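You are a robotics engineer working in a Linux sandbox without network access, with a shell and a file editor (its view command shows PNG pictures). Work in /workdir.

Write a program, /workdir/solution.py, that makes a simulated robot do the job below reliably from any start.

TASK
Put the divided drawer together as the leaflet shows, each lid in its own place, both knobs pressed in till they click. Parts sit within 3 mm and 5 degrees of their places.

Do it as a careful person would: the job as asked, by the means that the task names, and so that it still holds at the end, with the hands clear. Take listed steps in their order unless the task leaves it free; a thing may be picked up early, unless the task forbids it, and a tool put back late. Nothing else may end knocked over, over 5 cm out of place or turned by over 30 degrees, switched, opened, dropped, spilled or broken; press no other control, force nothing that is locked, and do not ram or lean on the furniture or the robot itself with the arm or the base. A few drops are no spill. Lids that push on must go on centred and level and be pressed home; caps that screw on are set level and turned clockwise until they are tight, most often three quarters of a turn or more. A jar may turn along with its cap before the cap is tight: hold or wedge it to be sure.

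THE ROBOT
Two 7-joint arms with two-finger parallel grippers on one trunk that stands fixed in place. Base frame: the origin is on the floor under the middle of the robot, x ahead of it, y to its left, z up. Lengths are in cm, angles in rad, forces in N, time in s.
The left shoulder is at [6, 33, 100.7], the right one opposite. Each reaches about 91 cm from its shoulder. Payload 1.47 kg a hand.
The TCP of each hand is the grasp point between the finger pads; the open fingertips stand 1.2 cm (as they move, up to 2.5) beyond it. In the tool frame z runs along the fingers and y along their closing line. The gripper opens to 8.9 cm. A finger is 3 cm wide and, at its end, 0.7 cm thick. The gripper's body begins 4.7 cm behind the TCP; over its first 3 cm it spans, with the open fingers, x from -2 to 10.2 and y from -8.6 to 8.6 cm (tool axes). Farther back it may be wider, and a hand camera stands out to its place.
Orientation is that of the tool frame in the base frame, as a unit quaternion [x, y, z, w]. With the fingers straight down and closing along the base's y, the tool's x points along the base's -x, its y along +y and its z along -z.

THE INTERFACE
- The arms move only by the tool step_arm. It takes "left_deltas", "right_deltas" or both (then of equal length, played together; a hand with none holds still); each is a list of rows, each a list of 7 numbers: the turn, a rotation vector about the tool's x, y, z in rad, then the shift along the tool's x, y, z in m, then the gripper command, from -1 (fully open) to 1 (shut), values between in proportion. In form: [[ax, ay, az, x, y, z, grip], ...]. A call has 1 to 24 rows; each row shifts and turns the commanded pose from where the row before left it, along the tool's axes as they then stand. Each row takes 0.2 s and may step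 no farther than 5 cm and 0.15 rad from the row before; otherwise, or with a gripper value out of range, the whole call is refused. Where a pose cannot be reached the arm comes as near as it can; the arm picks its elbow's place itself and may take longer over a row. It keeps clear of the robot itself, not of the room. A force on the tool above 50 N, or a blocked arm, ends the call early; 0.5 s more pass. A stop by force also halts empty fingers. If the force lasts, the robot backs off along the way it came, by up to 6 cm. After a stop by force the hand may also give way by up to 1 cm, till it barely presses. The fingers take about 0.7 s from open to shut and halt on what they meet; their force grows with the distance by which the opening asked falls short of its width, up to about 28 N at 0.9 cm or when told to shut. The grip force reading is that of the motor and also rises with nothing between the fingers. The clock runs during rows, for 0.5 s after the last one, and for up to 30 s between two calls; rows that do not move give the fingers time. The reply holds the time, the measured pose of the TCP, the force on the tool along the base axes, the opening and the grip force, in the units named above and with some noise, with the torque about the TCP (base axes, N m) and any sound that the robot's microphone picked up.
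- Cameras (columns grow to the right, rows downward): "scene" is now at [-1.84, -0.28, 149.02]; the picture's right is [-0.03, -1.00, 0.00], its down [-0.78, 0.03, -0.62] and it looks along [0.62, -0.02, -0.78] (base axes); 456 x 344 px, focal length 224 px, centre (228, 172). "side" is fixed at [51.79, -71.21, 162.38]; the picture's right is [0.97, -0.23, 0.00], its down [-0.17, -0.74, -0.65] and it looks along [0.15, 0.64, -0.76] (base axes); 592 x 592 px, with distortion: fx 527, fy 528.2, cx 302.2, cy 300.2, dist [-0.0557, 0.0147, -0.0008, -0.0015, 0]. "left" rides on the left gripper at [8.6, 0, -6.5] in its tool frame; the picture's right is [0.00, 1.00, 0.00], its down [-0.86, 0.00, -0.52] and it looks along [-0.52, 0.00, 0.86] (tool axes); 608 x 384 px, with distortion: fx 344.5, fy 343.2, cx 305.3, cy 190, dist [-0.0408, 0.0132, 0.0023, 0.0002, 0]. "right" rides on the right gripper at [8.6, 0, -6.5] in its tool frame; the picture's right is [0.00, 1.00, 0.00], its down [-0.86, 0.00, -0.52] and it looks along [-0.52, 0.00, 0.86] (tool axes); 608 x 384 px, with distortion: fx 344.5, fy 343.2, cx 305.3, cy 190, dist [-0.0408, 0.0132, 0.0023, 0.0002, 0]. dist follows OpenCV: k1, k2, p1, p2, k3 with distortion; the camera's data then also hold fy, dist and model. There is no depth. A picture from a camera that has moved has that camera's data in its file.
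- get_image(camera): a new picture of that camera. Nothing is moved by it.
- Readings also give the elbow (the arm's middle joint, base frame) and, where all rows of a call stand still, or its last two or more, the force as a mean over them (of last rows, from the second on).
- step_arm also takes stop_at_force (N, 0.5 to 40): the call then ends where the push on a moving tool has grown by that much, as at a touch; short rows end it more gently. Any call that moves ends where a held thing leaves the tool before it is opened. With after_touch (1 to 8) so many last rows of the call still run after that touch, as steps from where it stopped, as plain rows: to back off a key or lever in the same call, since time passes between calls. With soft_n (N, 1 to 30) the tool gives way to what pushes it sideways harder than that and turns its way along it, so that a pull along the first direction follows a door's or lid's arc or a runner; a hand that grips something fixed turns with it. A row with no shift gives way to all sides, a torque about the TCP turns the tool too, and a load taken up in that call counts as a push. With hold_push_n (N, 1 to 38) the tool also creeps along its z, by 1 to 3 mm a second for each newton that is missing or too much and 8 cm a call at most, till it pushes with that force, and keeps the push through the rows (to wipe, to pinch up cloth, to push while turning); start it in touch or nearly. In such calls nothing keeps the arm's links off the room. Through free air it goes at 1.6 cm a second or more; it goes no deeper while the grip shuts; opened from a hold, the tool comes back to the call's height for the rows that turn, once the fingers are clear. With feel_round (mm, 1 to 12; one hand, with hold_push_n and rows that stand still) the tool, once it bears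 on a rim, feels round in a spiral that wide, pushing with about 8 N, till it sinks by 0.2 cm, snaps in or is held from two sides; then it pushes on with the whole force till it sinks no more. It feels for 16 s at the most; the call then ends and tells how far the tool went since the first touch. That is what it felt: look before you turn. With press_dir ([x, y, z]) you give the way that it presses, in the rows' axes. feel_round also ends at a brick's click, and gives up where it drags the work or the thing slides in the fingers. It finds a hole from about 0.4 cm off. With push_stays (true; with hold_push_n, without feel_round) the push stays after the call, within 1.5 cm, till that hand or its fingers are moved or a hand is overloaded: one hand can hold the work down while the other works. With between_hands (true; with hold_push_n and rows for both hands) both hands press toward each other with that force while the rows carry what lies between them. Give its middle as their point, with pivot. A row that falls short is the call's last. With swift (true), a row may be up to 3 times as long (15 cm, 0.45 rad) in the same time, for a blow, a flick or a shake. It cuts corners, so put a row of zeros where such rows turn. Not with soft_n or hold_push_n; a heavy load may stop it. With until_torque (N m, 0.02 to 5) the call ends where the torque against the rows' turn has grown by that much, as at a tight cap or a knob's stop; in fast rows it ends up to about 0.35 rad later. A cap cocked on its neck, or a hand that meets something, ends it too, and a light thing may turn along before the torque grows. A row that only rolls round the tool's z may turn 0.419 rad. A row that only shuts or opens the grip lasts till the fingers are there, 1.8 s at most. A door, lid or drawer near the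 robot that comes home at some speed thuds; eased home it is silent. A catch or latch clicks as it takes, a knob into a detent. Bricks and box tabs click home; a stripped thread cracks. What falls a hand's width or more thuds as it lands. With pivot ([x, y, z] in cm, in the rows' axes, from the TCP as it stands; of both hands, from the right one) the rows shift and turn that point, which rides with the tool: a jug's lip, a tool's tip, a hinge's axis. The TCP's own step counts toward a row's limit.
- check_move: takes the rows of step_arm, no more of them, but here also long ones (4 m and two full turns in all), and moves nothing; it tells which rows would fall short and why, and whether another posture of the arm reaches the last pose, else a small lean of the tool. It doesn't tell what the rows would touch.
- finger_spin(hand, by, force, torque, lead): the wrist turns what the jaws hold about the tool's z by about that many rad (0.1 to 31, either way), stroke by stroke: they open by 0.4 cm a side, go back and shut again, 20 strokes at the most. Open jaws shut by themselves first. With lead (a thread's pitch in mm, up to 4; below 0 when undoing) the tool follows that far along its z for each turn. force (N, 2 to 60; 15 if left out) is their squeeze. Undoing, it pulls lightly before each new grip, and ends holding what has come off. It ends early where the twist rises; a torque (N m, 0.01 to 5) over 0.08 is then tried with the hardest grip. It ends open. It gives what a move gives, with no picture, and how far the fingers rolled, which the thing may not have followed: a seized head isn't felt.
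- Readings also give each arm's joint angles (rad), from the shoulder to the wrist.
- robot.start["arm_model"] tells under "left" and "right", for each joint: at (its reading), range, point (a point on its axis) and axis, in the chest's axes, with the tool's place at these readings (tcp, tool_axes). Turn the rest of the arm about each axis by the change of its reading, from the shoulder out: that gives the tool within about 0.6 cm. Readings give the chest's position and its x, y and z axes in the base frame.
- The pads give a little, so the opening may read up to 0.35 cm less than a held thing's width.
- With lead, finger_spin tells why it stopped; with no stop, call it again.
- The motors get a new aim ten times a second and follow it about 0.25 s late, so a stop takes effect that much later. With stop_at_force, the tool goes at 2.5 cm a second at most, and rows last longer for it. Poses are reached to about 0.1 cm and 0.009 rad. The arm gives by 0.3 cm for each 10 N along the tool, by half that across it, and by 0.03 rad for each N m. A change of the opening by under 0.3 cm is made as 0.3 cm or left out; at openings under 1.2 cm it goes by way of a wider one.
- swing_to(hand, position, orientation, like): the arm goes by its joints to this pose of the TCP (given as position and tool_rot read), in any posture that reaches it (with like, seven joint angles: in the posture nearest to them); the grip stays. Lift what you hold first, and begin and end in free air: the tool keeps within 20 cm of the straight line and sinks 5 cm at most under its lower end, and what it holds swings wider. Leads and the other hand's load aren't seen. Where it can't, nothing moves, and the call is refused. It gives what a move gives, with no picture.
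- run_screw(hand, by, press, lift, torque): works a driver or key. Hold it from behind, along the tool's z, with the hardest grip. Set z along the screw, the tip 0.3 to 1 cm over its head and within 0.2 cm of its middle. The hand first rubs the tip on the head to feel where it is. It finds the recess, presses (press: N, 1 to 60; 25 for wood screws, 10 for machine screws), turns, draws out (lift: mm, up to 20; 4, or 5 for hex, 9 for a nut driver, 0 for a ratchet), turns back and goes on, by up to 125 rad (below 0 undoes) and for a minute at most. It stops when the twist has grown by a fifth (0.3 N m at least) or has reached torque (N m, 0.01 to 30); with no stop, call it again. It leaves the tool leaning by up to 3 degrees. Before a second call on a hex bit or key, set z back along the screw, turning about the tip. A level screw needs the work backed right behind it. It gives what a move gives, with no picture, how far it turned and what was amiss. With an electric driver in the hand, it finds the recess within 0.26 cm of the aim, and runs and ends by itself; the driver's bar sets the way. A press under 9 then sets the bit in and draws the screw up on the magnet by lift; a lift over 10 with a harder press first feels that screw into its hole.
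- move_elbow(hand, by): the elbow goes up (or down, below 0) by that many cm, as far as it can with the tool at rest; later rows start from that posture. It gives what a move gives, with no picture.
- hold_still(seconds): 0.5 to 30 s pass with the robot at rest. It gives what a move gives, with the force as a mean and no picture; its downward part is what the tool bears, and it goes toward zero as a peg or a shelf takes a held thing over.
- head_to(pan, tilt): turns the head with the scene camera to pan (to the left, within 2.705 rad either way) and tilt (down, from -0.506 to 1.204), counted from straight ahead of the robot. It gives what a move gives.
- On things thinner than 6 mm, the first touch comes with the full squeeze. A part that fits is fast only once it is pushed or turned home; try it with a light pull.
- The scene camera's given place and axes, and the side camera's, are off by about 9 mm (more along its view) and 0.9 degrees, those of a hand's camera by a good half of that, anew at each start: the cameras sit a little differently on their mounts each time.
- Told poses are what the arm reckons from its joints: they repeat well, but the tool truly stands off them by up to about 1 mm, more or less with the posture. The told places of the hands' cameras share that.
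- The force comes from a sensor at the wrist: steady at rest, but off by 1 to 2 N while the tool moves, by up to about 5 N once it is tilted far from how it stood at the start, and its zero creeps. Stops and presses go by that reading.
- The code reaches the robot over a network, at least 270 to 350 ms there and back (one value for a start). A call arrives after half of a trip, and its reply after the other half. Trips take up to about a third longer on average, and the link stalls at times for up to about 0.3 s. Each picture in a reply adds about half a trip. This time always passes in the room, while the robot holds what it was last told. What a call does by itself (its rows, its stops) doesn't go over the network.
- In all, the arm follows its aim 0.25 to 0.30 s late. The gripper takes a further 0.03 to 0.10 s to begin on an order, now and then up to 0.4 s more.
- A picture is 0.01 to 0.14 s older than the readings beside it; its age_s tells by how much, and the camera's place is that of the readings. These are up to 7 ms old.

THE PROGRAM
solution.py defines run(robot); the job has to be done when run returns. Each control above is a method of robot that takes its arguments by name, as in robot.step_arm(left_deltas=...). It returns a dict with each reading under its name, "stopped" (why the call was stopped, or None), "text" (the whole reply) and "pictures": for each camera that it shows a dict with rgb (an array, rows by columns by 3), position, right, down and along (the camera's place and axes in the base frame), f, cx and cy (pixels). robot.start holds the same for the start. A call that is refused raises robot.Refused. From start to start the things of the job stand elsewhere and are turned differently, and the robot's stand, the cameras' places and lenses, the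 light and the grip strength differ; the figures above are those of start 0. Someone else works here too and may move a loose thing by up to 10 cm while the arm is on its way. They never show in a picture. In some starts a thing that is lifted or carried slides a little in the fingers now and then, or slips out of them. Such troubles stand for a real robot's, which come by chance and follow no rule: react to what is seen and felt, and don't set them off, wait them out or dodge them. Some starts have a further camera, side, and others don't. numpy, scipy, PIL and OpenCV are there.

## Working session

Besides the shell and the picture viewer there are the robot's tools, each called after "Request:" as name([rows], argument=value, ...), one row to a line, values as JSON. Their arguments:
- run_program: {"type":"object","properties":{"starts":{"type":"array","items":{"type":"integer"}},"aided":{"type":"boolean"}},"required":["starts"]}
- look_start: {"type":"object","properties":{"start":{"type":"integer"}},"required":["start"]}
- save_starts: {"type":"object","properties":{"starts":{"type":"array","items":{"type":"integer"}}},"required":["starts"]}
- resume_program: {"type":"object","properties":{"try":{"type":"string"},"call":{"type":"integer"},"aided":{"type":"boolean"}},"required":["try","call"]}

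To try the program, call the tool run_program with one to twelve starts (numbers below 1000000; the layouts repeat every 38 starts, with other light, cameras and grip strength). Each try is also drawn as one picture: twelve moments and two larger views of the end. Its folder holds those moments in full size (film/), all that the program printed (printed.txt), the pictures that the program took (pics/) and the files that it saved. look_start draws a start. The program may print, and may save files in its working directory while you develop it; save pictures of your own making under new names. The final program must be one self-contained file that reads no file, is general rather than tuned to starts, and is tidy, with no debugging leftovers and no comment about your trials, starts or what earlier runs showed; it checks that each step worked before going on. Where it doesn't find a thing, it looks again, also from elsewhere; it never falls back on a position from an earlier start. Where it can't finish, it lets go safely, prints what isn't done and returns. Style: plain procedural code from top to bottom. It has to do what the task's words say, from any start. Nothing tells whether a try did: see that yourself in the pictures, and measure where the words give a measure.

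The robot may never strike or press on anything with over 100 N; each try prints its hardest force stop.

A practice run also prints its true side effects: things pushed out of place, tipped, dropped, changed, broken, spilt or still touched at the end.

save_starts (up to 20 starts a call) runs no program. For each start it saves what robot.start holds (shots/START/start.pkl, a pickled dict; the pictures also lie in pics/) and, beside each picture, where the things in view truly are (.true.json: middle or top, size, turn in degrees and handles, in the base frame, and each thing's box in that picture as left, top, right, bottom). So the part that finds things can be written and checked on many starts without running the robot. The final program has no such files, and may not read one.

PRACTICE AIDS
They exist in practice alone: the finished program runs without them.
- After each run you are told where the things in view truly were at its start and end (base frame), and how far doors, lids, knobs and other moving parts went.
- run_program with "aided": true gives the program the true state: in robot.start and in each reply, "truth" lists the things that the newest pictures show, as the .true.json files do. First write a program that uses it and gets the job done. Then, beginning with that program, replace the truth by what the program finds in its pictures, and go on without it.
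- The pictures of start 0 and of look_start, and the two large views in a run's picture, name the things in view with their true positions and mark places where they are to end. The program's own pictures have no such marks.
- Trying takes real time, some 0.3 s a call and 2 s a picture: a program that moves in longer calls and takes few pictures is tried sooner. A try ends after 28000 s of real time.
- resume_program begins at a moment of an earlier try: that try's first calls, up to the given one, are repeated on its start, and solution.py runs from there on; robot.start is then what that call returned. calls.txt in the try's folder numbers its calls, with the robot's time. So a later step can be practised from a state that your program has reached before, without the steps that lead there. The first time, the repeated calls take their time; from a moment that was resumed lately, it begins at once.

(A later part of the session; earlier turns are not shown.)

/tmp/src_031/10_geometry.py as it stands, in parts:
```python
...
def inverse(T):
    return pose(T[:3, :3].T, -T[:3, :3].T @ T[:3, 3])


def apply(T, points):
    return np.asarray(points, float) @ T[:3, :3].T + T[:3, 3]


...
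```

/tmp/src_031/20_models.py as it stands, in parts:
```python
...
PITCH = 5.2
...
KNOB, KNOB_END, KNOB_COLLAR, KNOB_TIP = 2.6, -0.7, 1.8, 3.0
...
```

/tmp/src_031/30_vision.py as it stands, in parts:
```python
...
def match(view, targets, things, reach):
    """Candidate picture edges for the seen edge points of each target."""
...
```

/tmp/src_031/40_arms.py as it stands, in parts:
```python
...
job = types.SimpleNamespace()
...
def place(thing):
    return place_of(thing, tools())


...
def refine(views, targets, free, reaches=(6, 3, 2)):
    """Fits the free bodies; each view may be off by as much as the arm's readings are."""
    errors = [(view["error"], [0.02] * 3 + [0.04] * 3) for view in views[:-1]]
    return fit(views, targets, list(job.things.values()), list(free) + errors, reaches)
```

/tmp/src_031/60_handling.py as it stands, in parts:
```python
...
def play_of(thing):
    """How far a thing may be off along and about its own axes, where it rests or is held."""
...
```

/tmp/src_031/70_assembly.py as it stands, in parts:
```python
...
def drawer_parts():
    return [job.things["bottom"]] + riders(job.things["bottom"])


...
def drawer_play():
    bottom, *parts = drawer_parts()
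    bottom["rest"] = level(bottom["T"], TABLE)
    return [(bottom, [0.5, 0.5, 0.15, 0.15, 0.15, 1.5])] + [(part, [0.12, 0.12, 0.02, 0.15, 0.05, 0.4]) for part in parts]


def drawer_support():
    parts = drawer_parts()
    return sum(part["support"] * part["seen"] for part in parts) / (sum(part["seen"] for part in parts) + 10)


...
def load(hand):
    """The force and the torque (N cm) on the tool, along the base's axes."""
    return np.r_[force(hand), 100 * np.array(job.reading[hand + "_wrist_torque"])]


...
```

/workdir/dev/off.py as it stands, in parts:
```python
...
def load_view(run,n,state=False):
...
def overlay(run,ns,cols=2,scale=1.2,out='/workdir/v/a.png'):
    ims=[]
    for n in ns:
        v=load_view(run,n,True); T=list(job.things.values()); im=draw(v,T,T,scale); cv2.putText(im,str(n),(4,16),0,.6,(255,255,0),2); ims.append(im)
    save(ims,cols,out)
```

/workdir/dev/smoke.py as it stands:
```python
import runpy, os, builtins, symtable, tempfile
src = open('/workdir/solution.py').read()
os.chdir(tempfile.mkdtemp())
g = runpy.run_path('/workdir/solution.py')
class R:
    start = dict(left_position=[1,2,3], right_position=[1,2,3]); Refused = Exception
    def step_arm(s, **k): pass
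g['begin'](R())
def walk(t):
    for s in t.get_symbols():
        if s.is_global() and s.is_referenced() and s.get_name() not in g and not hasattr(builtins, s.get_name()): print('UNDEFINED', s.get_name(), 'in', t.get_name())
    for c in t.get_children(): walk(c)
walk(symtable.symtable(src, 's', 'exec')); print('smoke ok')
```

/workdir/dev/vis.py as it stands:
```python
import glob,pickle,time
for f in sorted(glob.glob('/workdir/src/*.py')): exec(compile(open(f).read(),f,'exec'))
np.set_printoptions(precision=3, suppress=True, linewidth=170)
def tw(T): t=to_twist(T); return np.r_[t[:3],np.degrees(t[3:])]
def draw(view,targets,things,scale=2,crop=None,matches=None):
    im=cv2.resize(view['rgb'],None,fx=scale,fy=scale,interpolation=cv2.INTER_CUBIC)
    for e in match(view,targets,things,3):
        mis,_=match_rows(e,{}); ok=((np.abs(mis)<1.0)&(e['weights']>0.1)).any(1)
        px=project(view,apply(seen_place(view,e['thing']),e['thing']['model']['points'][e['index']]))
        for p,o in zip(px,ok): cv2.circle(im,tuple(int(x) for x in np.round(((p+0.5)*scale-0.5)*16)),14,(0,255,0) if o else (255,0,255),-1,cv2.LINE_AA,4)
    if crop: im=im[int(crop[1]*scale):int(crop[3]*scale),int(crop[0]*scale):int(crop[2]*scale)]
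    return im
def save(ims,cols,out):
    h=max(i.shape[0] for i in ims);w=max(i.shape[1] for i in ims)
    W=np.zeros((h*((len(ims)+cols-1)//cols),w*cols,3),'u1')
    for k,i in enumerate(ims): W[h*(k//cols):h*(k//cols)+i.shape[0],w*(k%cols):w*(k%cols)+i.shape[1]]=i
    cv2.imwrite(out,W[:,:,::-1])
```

View /workdir/v/a.png

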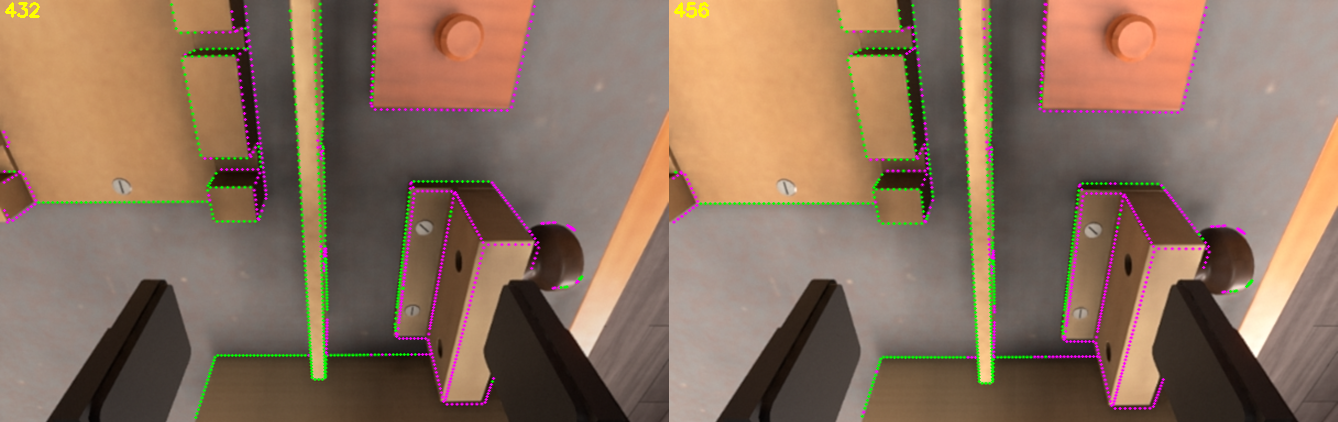

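```bash
cd /workdir && cat > dev/t19.py <<'EOF'
exec(open('/workdir/dev/off.py').read())
import re
out=[]
for d in sorted(glob.glob('/workdir/runs/029_*')):
    run=d.split('/')[-1]; L=open(d+'/log.txt').read().split('\n')
    for i,l in enumerate(L):
        m=re.match(r'\[(\d+)\] PUT (left|right) knob (left|right)',l)
        if not m: continue
        seg=L[i:i+30]
        first=int(re.match(r'\[(\d+)\]',next(s for s in seg if 'first' in s)).group(1))
        hov=int(re.match(r'\[(\d+)\]',[s for s in seg if 'in hand' in s][1]).group(1))
        end=next(k for k,s in enumerate(seg) if 'wiggle' in s)
        aim=[float(x) for x in re.findall(r'-?\d+\.\d*',[s for s in seg[:end] if '  knob ' in s][-1])][1:3]
        name=m.group(2)+' knob'; hand=m.group(3)
        old=pickle.load(open(d+f'/view{first:03d}.pkl','rb'))['things']
        v=load_view(run,hov,True); k=job.things[name]; b=job.things['bottom']; f=job.things['front']
        y=PITCH*np.sign((inverse(b['T'])@place(k))[1,3])
        tip=lambda: apply(inverse(place(f))@place(k),[KNOB_TIP-0.6,0,0])[[1,0,2]]
        t0=tip(); 
        for p in drawer_parts()+[k]: p['T']=old[p['name']][0]
        for p in drawer_parts()[1:]: p['rest']=p['T']
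        t1=tip()
        refine([v],drawer_parts()+[k],drawer_play()+[(k,play_of(k))],(20,14,9,5,3,2))
        t2=tip(); s=drawer_support()
        out.append(np.r_[t2-t0,aim,t1-t0]); print(run[-3:],hand,np.round(t2-t0,2),'aim',aim,'prior',np.round(t1-t0,2),round(s,2),round(k['support'],2))
o=np.array(out); print(o.mean(0),o.std(0)); print('left over',(o[:,1:3]*[-1,1]+o[:,3:5]).mean(0),(o[:,1:3]*[-1,1]+o[:,3:5]).std(0),(o[:,1:3]*[1,1]+o[:,3:5]).std(0))
EOF
python3 dev/t19.py; cat > /tmp/b.py <<'EOF'
exec(open('/workdir/dev/off.py').read())
overlay('029_start305',[676,679],2,1.0)
EOF
python3 /tmp/b.py
```

```text
305 right [ 0.01  0.02 -0.05] aim [-0.022, -0.026] prior [ 0.18 -0.02 -0.01] 0.79 0.62
305 right [-0.04 -0.02 -0.13] aim [0.005, 0.022] prior [ 0.14  0.02 -0.11] 0.82 1.0
306 right [ 0.    0.01 -0.08] aim [-0.004, 0.092] prior [-0.21  0.06 -0.17] 0.8 0.54
306 right [-0.01  0.07  0.04] aim [-0.072, 0.12] prior [ 0.08  0.07 -0.17] 0.8 0.66
308 right [ 0.01  0.04 -0.07] aim [-0.012, 0.091] prior [ 0.04  0.16 -0.33] 0.84 0.62
308 left [-0.06 -0.01  0.02] aim [-0.003, 0.244] prior [-0.02 -0.25 -0.25] 0.83 0.53
310 right [-0.03  0.07  0.04] aim [-0.01, 0.146] prior [-0.14  0.12 -0.14] 0.73 0.66
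310 right [-0.01  0.04  0.04] aim [0.005, 0.149] prior [ 0.02 -0.1  -0.17] 0.8 0.71
325 right [ 0.05 -0.04  0.06] aim [-0.019, 0.071] prior [ 0.06 -0.09 -0.17] 0.76 0.57
325 right [ 0.02 -0.1  -0.16] aim [0.001, 0.084] prior [ 0.17 -0.03 -0.11] 0.82 0.91
328 right [-0.    0.03 -0.1 ] aim [-0.014, 0.044] prior [-0.13 -0.11 -0.14] 0.83 0.59
328 right [ 0.    0.07 -0.06] aim [0.019, 0.116] prior [ 0.18  0.05 -0.13] 0.85 0.75
330 left [-0.06 -0.01 -0.11] aim [0.017, 0.133] prior [ 0.02 -0.   -0.25] 0.72 0.72
330 left [-0.08 -0.01 -0.2 ] aim [-0.019, 0.059] prior [ 0.06 -0.02 -0.25] 0.78 0.76
331 right [ 0.04  0.09 -0.03] aim [-0.013, 0.18] prior [-0.15  0.12 -0.21] 0.77 0.47
331 right [-0.    0.11 -0.11] aim [-0.015, 0.096] prior [ 0.04  0.14 -0.21] 0.81 0.59
332 right [-0.06  0.06 -0.19] aim [0.057, 0.121] prior [ 0.02  0.08 -0.15] 0.74 0.41
332 right [ 0.02  0.02 -0.07] aim [-0.029, 0.025] prior [ 0.22  0.04 -0.09] 0.75 0.63
333 right [-0.04 -0.   -0.01] aim [0.009, 0.132] prior [-0.03  0.01 -0.19] 0.77 0.57
333 right [-0.07 -0.05 -0.15] aim [-0.005, 0.131] prior [ 0.03  0.01 -0.17] 0.8 0.73
335 right [0.06 0.04 0.01] aim [0.005, 0.124] prior [-0.06  0.06 -0.25] 0.76 0.56
335 right [ 0.    0.03 -0.05] aim [-0.026, 0.14] prior [ 0.15  0.09 -0.18] 0.82 0.6
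[-0.011  0.021 -0.063 -0.007  0.104  0.031  0.018 -0.175] [0.039 0.048 0.075 0.023 0.057 0.116 0.093 0.066]
left over [-0.027  0.042] [0.055 0.109] [0.052 0.109]
```

View /workdir/v/a.png

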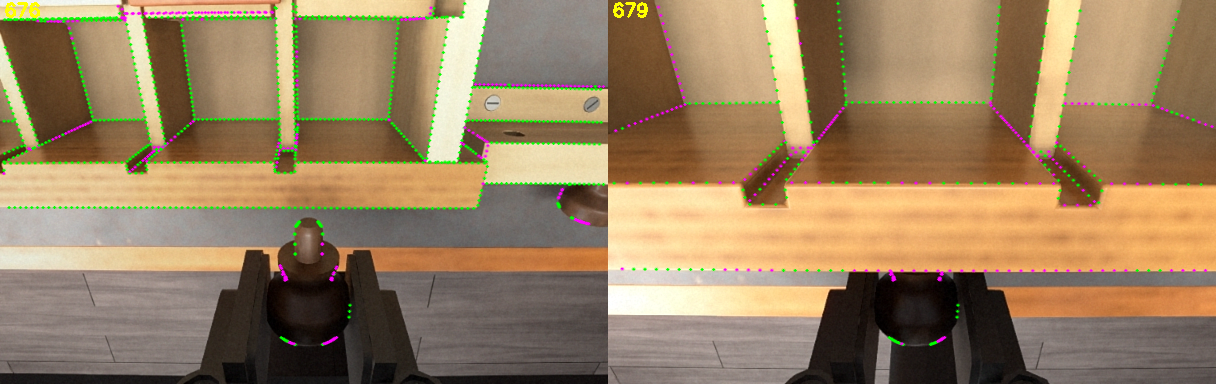

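```bash
cd /workdir; wc -l src/*.py; cat dev/build.sh; cat dev/r0.py; cat dev/hook.py; cat dev/ed.py
```

```text
   145 src/10_geometry.py
   160 src/20_models.py
   303 src/30_vision.py
   276 src/40_arms.py
   224 src/50_survey.py
   388 src/60_handling.py
   313 src/65_recovery.py
   433 src/70_assembly.py
   106 src/90_run.py
  2348 total
#!/bin/bash
# dev/build.sh tail.py  -> solution.py with dev hooks
cd /workdir; cat src/*.py dev/hook.py "$@" > solution.py; python3 -c "import ast;ast.parse(open('solution.py').read())"
python3 dev/smoke.py

# ---- development hooks (not part of the final program)
import pickle, time, os
np.set_printoptions(precision=3, suppress=True, linewidth=200)
def tw(T):
    t = to_twist(T); return np.r_[t[:3], np.degrees(t[3:])]
DEV = dict(calls=0, t0=time.process_time())
def note(*a):
    print(f"[{DEV['calls']}]", *[round(float(x), 3) if isinstance(x, (float, np.floating)) else np.array(x) if isinstance(x, list) else x for x in a], file=DEV.get('out') or open('log.txt', 'a'))
class Counting:
    def __init__(s, r): s._r = r; s.start = r.start; s.Refused = r.Refused
    def __getattr__(s, n):
        f = getattr(s._r, n)
        def g(**k):
            DEV['calls'] += 1
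            r = f(**k)
            if r.get('stopped'): note('STOP', n, r['stopped'][:150])
            t = r.get('text', '')
            for h in HANDS:
                if (h + '_deltas' in k or k.get('hand') == h) and h + '_elbow' in r:
                    print(DEV['calls'], n, h, np.round(r[h + '_position']), np.round(r[h + '_joint angles'], 2), np.round(r[h + '_elbow']), file=open('joints.txt', 'a'))
            for l in t.split('\n'):
                if 'out of reach' in l or 'sound' in l.lower() or 'click' in l.lower() or 'thud' in l.lower() or 'heard' in l.lower(): note('SOUND', l[:200])
            return r
        return g
def things_state():
    return {n: (t['T'].copy(), t['parent']['name'] if isinstance(t['parent'], dict) else t['parent']) for n, t in job.things.items()}
_look = look
def dump_view(v):
    pickle.dump(dict(hand=v['hand'], told=v['told'], hands=v['hands'], mount=v['mount']['T'], error=v['error']['T'], opening=v['opening'], things=things_state()), open(f"view{v['n']:03d}.pkl", 'wb'))
def look(hand):
    v = _look(hand); v['n'] = DEV['calls']; v['opening'] = opening(hand)
    dump_view(v)
    return v
_refine = refine
def refine(views, *a, **k):
    r = _refine(views, *a, **k)
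    for v in views:
        if 'n' in v: dump_view(v)
    return r
def checkpoint(name):
    d = {k: v for k, v in job.__dict__.items() if k not in ('robot', 'reading', 'models', 'grippers')}
    pickle.dump((DEV['calls'], d), open(f'ck_{name}.pkl', 'wb')); note('CHECKPOINT', name, 'cpu', time.process_time() - DEV['t0'], 'robot time', job.reading['time_s'])
def restore(robot, path):
    begin(robot)
    n, d = pickle.load(open(path, 'rb')); job.__dict__.update(d); DEV['calls'] = n
    for t in job.things.values():
        if 'rack' not in t['name']: t['model'] = model_for(t['name'])
def show(*names):
    for n, t in job.things.items():
        if not names or n in names: note('   ', n, tw(place(t)), round(t.get('support', -1), 2))

_begin = begin
def begin(robot):
    _begin(robot if isinstance(robot, Counting) or not hasattr(robot, 'step_arm') else Counting(robot))
def sub(p, pairs):
    p='/workdir/src/'+[f for f in __import__('os').listdir('/workdir/src') if f.startswith(str(p))][0]
    s=open(p).read()
    for a,b in pairs:
        if isinstance(a,tuple):
            assert s.count(a[0])==1,(p,a[0],s.count(a[0]))
            i=s.index(a[0]); j=s.index(a[1],i) if a[1] else len(s); s=s[:i]+b+s[j:]
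        else:
            assert s.count(a)==1,(p,a,s.count(a))
            s=s.replace(a,b)
    open(p,'w').write(s)
```

```bash
cd /workdir; cat src/60_handling.py
```

```text
# ---------------------------------------------------------------- taking and carrying

def nudge(hand, *offsets, pace=0.15, rest=2, **options):
    """Shifts the tool by each of the offsets (base axes) from where it is, whatever it bears on."""
    return move(hand, *[shift(*offset) @ tool(hand) for offset in offsets], pace=pace, rest=rest, **options)


def touch(hand, offset, push=3.0, pace=0.15):
    """Moves by the offset until something pushes back. Tells whether it did."""
    stopped = nudge(hand, offset, pace=pace, rest=0, stop_at_force=push)
    if stopped and "left the tool" in stopped:
        raise Setback("the part left the fingers")
    return bool(stopped)


def pinch(width, tips, yaw=0.0, tilt=0.0):
    """The tool's pose with the middle of its fingertips at `tips`."""
    return shift(*tips) @ pointing(yaw, tilt) @ shift(z=-fingertip(width))


def width_of(thing, grasp):
    """How wide the thing is between the fingers."""
    if is_board(thing):
        return 2 * bounds_of(thing["model"])[1] @ np.abs(grasp[:3, 1])
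    return PEG if "lid" in thing["name"] else KNOB


def grasps_of(thing):
    """Ways to grip a thing, as (cost, tool pose in the thing's frame)."""
    model = thing["model"]
    if "lid" in thing["name"]:
        return [(tilt / 6 + 0.3 * (yaw % 90 > 0), turn(z=yaw) @ pinch(
            PEG, [0.025 * tilt, 0, LID_TOP + 0.25 + 1.55 * np.sin(np.radians(tilt))], 0, tilt))
            for yaw in range(0, 360, 15) for tilt in (0, 10, 18, 26, 34, 42)]
    if "knob" in thing["name"]:
        return [(tilt / 6 + abs(lean) / 20 + yaw / 30 + 6 * (1.1 - depth),
                 turn(x=lean) @ turn(y=-tilt) @ pinch(KNOB, [-0.1, 0, 0], yaw) @ shift(z=depth))
                for tilt in (6, 12, 20, 28) for lean in (0, 15, 30, -15) for yaw in (0, 180) for depth in (1.1, 0.7, 0.4)]
    middle, half = bounds_of(model)
    return [(abs(tilt) / 8 + abs(along) / 2 + 3.3 - depth,
             pinch(2 * half[1], middle + [along, 0, half[2] - depth / 2], yaw, tilt) @ shift(z=depth / 2))
            for yaw in (0, 180) for tilt in (0, 8, 15, 22, 30, -8, -15, -22, -30)
            for along in (0, -2.5, 2.5) for depth in (3.3, 2.5, 1.8)]


def plan_grasp(thing, goals, rise, margin=0.0):
    """The easiest (cost, hand, grasp, goal) that can take the thing, raise it and set it at one of the goals."""
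    here, options = place(thing), []
    for hand, (cost, grasp), goal in itertools.product(HANDS, grasps_of(thing), goals):
        spare = min(reach_left(hand, shift(z=z) @ T @ grasp) for T, z in ((here, 0), (here, 3), (goal, 0), (goal, rise)))
        if spare > margin:
            cost += max(0, 2 - spare) + max(abs(roll(hand, T @ grasp)) for T in (here, goal)) / 120
            options.append((cost, hand, grasp, goal))
    for option in sorted(options, key=lambda option: option[0])[:150]:
        _, _, grasp, goal = option
        width = width_of(thing, grasp)
        if (room(here @ grasp, width + 1.6, [thing]) > 0.1 + margin / 2 * is_board(thing)
                and room(goal @ grasp, width + 0.8, [thing]) > 0.08):
            return option
    return None


def play_of(thing):
    """How far a thing may be off along and about its own axes, where it rests or is held."""
    held = thing["parent"] in HANDS
    if thing.get("fallen"):
        return [0.2, 0.2, 0.2, 1, 1, 1]
    if "knob" in thing["name"]:
        resting = [0.03, 0.03, 0.01, 0.01, 0.2, 0.3] if thing["parent"] else [0.3, 0.3, 0.03, 0.01, 1, 5]
        return [0.08, 0.04, 0.02, 0.01, 1.5, 0.5] if held else resting
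    if "lid" in thing["name"]:
        return [0.2, 0.2, 0.15, 0.8, 0.8, 5] if held else ON_TABLE
    if held:
        return [0.1, 0.04, 0.01, 0.03, 0.03, 0.03]
    return [0.4, 0.2, 0.05, 0.4, 0.1, 0.5] if thing["parent"] else [0.5, 0.5, 0.02, 0.1, 0.05, 2]


def is_board(thing):
    return "lid" not in thing["name"] and "knob" not in thing["name"]


def level(T, z):
    return shift(T[0, 3], T[1, 3], z) @ turn(z=heading(T))


def centred(T, thing):
    """A pose in the tool's frame, as the flat pads square it up."""
    middle, axes = bounds_of(thing["model"])[0], T[:3, :3]
    if is_board(thing):
        across = axes[:, np.argmax(np.abs(axes[1]))]
        axes = rotation(np.cross(across * np.sign(across[1]), [0, 1, 0])) @ axes
    elif "knob" in thing["name"]:
        axes = rotation(np.cross(axes[:, 0], axes[:, 0] * [1, 0, 1])) @ axes
    return pose(axes, apply(T, middle) * [1, 0, 1] - axes @ middle)


def fit_in_hand(view, thing, T, reaches=(3, 2)):
    """Fits a held thing near a pose in the tool's frame: how well it then agrees with the picture, and its pose."""
    copy = body(thing["name"], thing["model"], T, thing["parent"])
    play = [0.03, 0.03, 0.06, 0.03, 0.15, 0.1] if is_board(thing) else play_of(thing)
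    fit([view], [copy], [copy], [(copy, play)], reaches)
    return copy["detail"], copy["T"]


def follow_slide(view, thing):
    """Tells whether a held thing has sunk in the fingers since it was last seen, and if so notes by how much."""
    last, down = thing["seen in hand"], -view["hands"][thing["parent"]][2, :3]
    tries = [fit_in_hand(view, thing, shift(*(drop * down)) @ last) for drop in np.arange(0, 1.3, 0.12)]
    quality, T = max(tries, key=lambda entry: entry[0] - 0.08 * distance(entry[1], last))
    sunk = (T - last)[:3, 3] @ down
    note("  in hand", round(tries[0][0], 2), round(quality, 2), sunk)
    if quality < tries[0][0] + 0.12 or sunk < 0.22:
        return False
    note("SLID", thing["name"], tw(inverse(last) @ T))
    thing["T"], thing["seen in hand"] = shift(*(sunk * down)) @ thing["T"], T
    return True


def way_out(thing):
    """The shifts that free a thing from what holds it."""
    T = place(thing)
    if "knob" in thing["name"] and T[2, 3] > TABLE + 2:
        return [apply(turn(y=-3, z=heading(T)), [-2, 0, 0])]
    if "side" in thing["name"] and thing.get("astray") and not thing.get("fallen"):
        outward = 1.2 * np.sign(thing["home"][1, 3]) * T[:3, 1]
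        return [outward, outward + [0, 0, 2.4]]
    return [[0, 0, 6.4 if thing.get("astray") else 2.4]]


def grip(hand, thing, grasp):
    """Brings the open fingers over the thing and closes them on it."""
    width, target = width_of(thing, grasp), place(thing) @ grasp
    set_opening(hand, width + 1.6)
    go(hand, target @ shift(z=-3.5), rest=1)
    if move(hand, target, pace=0.5, stop_at_force=6):
        move(hand, target @ shift(z=-4), pace=1)
        raise Setback(f"the fingers met something at the {thing['name']}")
    set_opening(hand, 0)
    play(hand, [], rest=2)
    note("gripped", opening(hand), job.reading[hand + "_grasp_force"], force(hand))
    if abs(opening(hand) - width) > 0.35:
        set_opening(hand, width + 1.6)
        move(hand, target @ shift(z=-4), pace=1)
        raise Setback(f"the fingers did not close on the {thing['name']}")
    thing["T"], thing["parent"] = centred(inverse(tool(hand)) @ place(thing), thing), hand


def take(hand, thing, grasp):
    """Grips the thing, after a last look at it from just above, and lifts it."""
    stand = thing["parent"]
    set_opening(hand, OPEN)
    travel(hand, lifted(hand, shift(z=5) @ place(thing) @ grasp, 0))
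    before = place(thing)
    free = [(thing, play_of(thing))]
    if stand is job.things["holder"]:
        stand["rest"] = level(stand["T"], TABLE)
        free.append((stand, [1, 1, 0.01, 0.02, 0.02, 2]))
    elif stand is job.things["bottom"]:
        free += [entry for entry in drawer_play() if entry[0] is not thing]
    refine([look(hand)], [mover for mover, _ in free], free, (8, 5, 3, 2))
    note("take", thing["name"], hand, tw(inverse(before) @ place(thing)), thing["support"], thing["detail"], thing["seen"])
    thing["missing"] = True
    doubtful = thing["support"] < 0.5 or is_board(thing) and thing["detail"] < 0.6
    if doubtful and not (thing.pop("searched", False) and (thing["support"] > 0.3 or thing["seen"] < 15)):
        raise Setback(f"the {thing['name']} is not where it was")
    grip(hand, thing, grasp)
    _, thing["seen in hand"] = fit_in_hand(look(hand), thing, thing["T"], (7, 4, 3, 2))
    note("  first", _, tw(inverse(thing["T"]) @ thing["seen in hand"]))
    way = way_out(thing)
    thing["missing"] = thing["astray"] = thing["fallen"] = thing["ready"] = False
    thing.pop("rest", None)
    if nudge(hand, *way, pace=0.4, rest=0, stop_at_force=15):
        raise Setback(f"the {thing['name']} does not come free")


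def withdraw(hand):
    """Opens the fingers a little and draws them back, clear of what they held."""
    set_opening(hand, opening(hand) + 1.0)
    back = tool(hand) @ shift(z=-5)
    if move(hand, back, pace=0.8):
        move(hand, back, pace=0.8)
    set_opening(hand, OPEN)


def let_go(hand, parent=None):
    thing = held_by(hand)
    thing["T"], thing["parent"] = (inverse(place(parent)) if parent else np.eye(4)) @ place(thing), parent
    withdraw(hand)


def is_same(found, thing):
    """Whether a lid that was spotted has the wood of this one."""
    return "lid" not in thing["name"] or min(lids(), key=lambda lid: np.linalg.norm(lid["colour"] - found["colour"])) is thing


def find_again(thing, kind, everywhere=True):
    """Looks for a thing on the mat where it last lay, and then all over the table. Tells whether it was found."""
    last = place(thing)[:3, 3] * [1, 1, 0] + [0, 0, TABLE]
    hand = job.busy if job.busy in free_hands() and np.linalg.norm(last - SHOULDERS[job.busy]) < 75 else nearer_hand(last)
    nearby = ((view, last) for yaw in (0, 45) for view in look_at(hand, last, 36, bearing(hand, last) / 2 + yaw))
    for view, target in itertools.chain(nearby, table_views() if everywhere else []):
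        found = [other for other in spot_things(view, kind, target, 18, thing) if is_same(other, thing)]
        if found:
            thing["T"], thing["parent"] = min(found, key=lambda other: distance(other["T"], place(thing)))["T"], None
            thing["astray"] = thing["fallen"] = False
            return True
    return False


# ---------------------------------------------------------------- step 1: the bottom

def drawer_site():
    """Where the drawer is built: between the knobs' holder and the left rack, with its front to the robot."""
    holder, rack = job.things["holder"], job.things["left rack"]
    left, right = rack["T"][1, 3] + rack["model"]["low"][1], holder["T"][1, 3] + holder["model"]["high"][1]
    return shift(holder["T"][0, 3] + 4.5, (left + right) / 2 + 0.3, TABLE)


def work_area():
    return body("work area", solid([box((-13, 20), (-15.3, 15.3), (0, 7))], spacing=1.0), drawer_site())


def free_spots(thing):
    """Poses on the table, outside the work area, where the thing could be set down.

    Those near the drawer come first, those near the table's edge last.
    """
    site, holder, model = drawer_site()[:3, 3], job.things["holder"]["T"][0, 3], thing["model"]
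    left, right = (job.things[hand + " rack"]["T"][1, 3] for hand in HANDS)
    spots = grid((holder - 6, holder + 18), (right - 21, left + 17.5), TABLE - model["low"][2], 1.5)
    obstacles = others(thing) + [work_area()]
    for spot in sorted(spots, key=lambda spot: np.linalg.norm((spot - site) * [2, 1, 0]) + 50 * (spot[0] < holder - 2)):
        for yaw in (0, 90) if is_board(thing) else (0,):
            T = shift(*spot) @ turn(z=yaw)
            corners = apply(T, model["corners"])
            if (corners[:, 0].min() > holder - 7 and right - 24 < corners[:, 1].min() and corners[:, 1].max() < left + 20.5
                    and gap(model, T, obstacles) > (1.4 if is_board(thing) else 2.0)):
                yield [T @ turn(z=angle) for angle in range(0, 360, 180 if is_board(thing) else 90)]


def can_go_on(thing, spot, goals):
    """Whether a hand could take the thing from the spot to one of the goals."""
    return not goals or plan_grasp(dict(thing, T=spot, parent=None), goals, 7, 0.7)


def set_down(hand, spot):
    """Lowers the held part till the table bears it, however it has slid in the fingers, and lets it go."""
    thing = held_by(hand)
    travel(hand, shift(z=4) @ spot @ inverse(thing["T"]))
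    touch(hand, [0, 0, -4.8], 6, pace=0.22)
    note("  down", thing["name"], tw(inverse(spot) @ place(thing)), load(hand))
    thing["T"] = inverse(tool(hand)) @ level(place(thing), spot[2, 3])
    let_go(hand)


def set_aside(thing, goals=()):
    """Moves a part to a free spot: out of the way, or to where the other hand can take it on to the goals."""
    for spots in free_spots(thing):
        plan = plan_grasp(thing, spots, 3)
        if plan and can_go_on(thing, plan[3], goals):
            _, hand, grasp, spot = plan
            note("aside", thing["name"], hand, tw(spot), plan[0])
            take(hand, thing, grasp)
            set_down(hand, spot)
            return
    raise Setback(f"there is no spot to set the {thing['name']} down")


def bottom_fits(poses, margin=0.5):
    """Whether the bottom, led through the poses, stays on the table and clear of everything else."""
    bottom = job.things["bottom"]
    edge, rest = drawer_site()[0, 3] - 15, others(bottom)
    margin = min(margin, gap(bottom["model"], bottom["T"], rest) - 0.1)
    edge = min(edge, apply(bottom["T"], bottom["model"]["corners"])[:, 0].min() - 0.1)
    return all(apply(T, bottom["model"]["corners"])[:, 0].min() > edge and gap(bottom["model"], T, rest) > margin
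               for T in reversed(poses))


def plan_stroke(thing, poses, contacts, margin, width=OPEN):
    """The easiest (hand, tool pose in the thing's frame) among the contacts that can go through the poses."""
    options = []
    for hand, (cost, contact) in itertools.product(free_hands(), contacts):
        spare = min(reach_left(hand, T @ contact) for T in (poses[0], poses[-1], shift(z=3) @ poses[0]))
        if spare > 0:
            options.append((cost + max(0, 3 - spare) + 0.5 * (hand != job.busy), hand, contact))
    for _, hand, contact in sorted(options, key=lambda option: option[0])[:12]:
        if all(gap(gripper_at(width), T @ contact, others(thing)) > margin for T in poses[::2] + poses[-1:]):
            return hand, contact
    return None


def plan_drag(goal):
    """A drag of the bottom in a straight line, with the open fingers pressed on its top."""
    start = job.things["bottom"]["T"]
    poses = [start] + line(start, pose(start[:3, :3], goal), 2.0)
    contacts = [(tilt / 8 + np.hypot(x, y) / 4 + abs(wrap(yaw)) / 90, shift(x, y) @ turn(z=yaw - heading(start)) @
                 pinch(OPEN, [0, 0, FLOOR + 1.55 * np.sin(np.radians(tilt))], 0, tilt))
                for x, y in ((0, 0), (0, 6), (0, -6)) for yaw in range(-90, 91, 30) for tilt in (0, 12, 24, 36)]
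    stroke = bottom_fits(poses, 0.2) and plan_stroke(job.things["bottom"], poses, contacts, 0.5)
    return stroke and (*stroke, poses)


def plan_turn(start, angle):
    """A turn of the bottom, with the open fingers pushing near one end of a long edge."""
    for side in (1, -1):
        pivot = shift(y=-21 * side * np.sign(angle))
        poses = [start @ pivot @ turn(z=a) @ inverse(pivot) for a in np.linspace(0, angle, int(abs(angle) / 2.5) + 2)]
        tips = [side * (BOTTOM_HALF[0] + 1.5), 7 * side * np.sign(angle), 0.35]
        contacts = [(0, pinch(OPEN, tips, yaw)) for yaw in (0, 180)]
        stroke = plan_stroke(job.things["bottom"], [start @ shift(x=0.7 * side)] + poses, contacts, 0.4)
        if stroke and bottom_fits(poses[::2] + poses[-1:]):
            yield (*stroke, [start @ shift(x=0.7 * side)] + poses)


def drag(hand, contact, poses, push=22):
    """Presses the fingertips on a thing and leads it from the first pose to the last."""
    travel(hand, shift(z=2.2) @ poses[0] @ contact, rest=0)
    if not touch(hand, [0, 0, -2.8], 4, pace=0.25):
        raise Setback("the fingers found nothing to drag")
    play(hand, [], rest=3, hold_push_n=push)
    way = (poses[-1] - poses[0])[:3, 3]
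    nudge(hand, way * (1 + 0.4 / np.linalg.norm(way)), pace=0.6, rest=1, hold_push_n=push)
    nudge(hand, [0, 0, 2], pace=0.7, rest=0)


def push_bottom(hand, contact, poses):
    travel(hand, shift(z=1.5) @ poses[0] @ contact, rest=0)
    if move(hand, poses[0] @ contact, pace=0.3, stop_at_force=4):
        raise Setback("the bottom is not where it was")
    move(hand, *[T @ contact for T in poses[1:]], pace=0.6, rest=1, stop_at_force=12)
    move(hand, poses[-1] @ inverse(poses[1]) @ poses[0] @ contact, shift(z=2) @ tool(hand), pace=0.7)


def next_stroke(site):
    """The next push or drag that brings the bottom nearer to the site.

    It is turned the way that avoids its "barred" heading, at which the rack and the holder leave the least room.
    """
    bottom = job.things["bottom"]
    start, barred = bottom["T"], bottom.get("barred", -72)
    wanted = -((heading(start) - barred) % 180 + barred)
    if abs(wanted) > 2:
        middle = site[:3, 3] + [5, -1, 0]
        spots = sorted(around(middle, 6, TABLE, 2), key=lambda spot: np.linalg.norm(spot - start[:3, 3]))
        for most in (24, 16, 9, 5):
            angle = np.clip(wanted, -most, most)
            turns = list(plan_turn(start, angle)) or list(plan_turn(start, 0.65 * angle) if abs(angle) > 15 else [])
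            if turns:
                return push_bottom, min(turns, key=lambda stroke: np.linalg.norm(stroke[2][-1][:3, 3] - middle))
            for spot in spots:
                there = pose(start[:3, :3], spot)
                if distance(there, start) > 1.5 and bottom_fits([there], 1.0) and any(plan_turn(there, angle)):
                    plan = plan_drag(spot)
                    if plan:
                        return drag, plan
        if abs(wanted) > 15:
            bottom["barred"] = (heading(start) + 3 * np.sign(wanted)) % 180 - 180
    else:
        for goal in (site[:3, 3], site[:3, 3] + [6, 0, 0], [start[0, 3], site[1, 3], TABLE]):
            plan = np.linalg.norm(goal - start[:3, 3]) > 0.3 and plan_drag(goal)
            if plan:
                return drag, plan
    raise Setback("the bottom is hemmed in")


def lay_bottom():
    """Brings the bottom to the site, square to the racks, since it is too wide to be lifted."""
    bottom, site = job.things["bottom"], drawer_site()
    clear_hands()
    for lid in lids():
        find_part(lid)
        if gap(lid["model"], lid["T"], [work_area()]) < 0.3:
            set_aside(lid)
    for _ in range(36):
        if not find_again(bottom, "bottom"):
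            raise Setback("the bottom was not found")
        bottom["T"] = level(bottom["T"], TABLE) @ turn(z=wrap(heading(bottom["T"]), 180) - heading(bottom["T"]))
        note("bottom at", tw(inverse(site) @ bottom["T"]), "cpu", time.process_time() - DEV["t0"])
        if abs(heading(bottom["T"])) < 2.5 and (np.abs(bottom["T"][:2, 3] - site[:2, 3]) < [0.8, 0.6]).all():
            bottom["home"] = np.eye(4)
            return
        stroke, plan = next_stroke(site)
        note("stroke", stroke.__name__, plan[0], tw(inverse(site) @ plan[2][-1]))
        stroke(*plan)
        bottom["T"] = plan[2][-1]
    raise Setback("the bottom could not be brought to its place")
```

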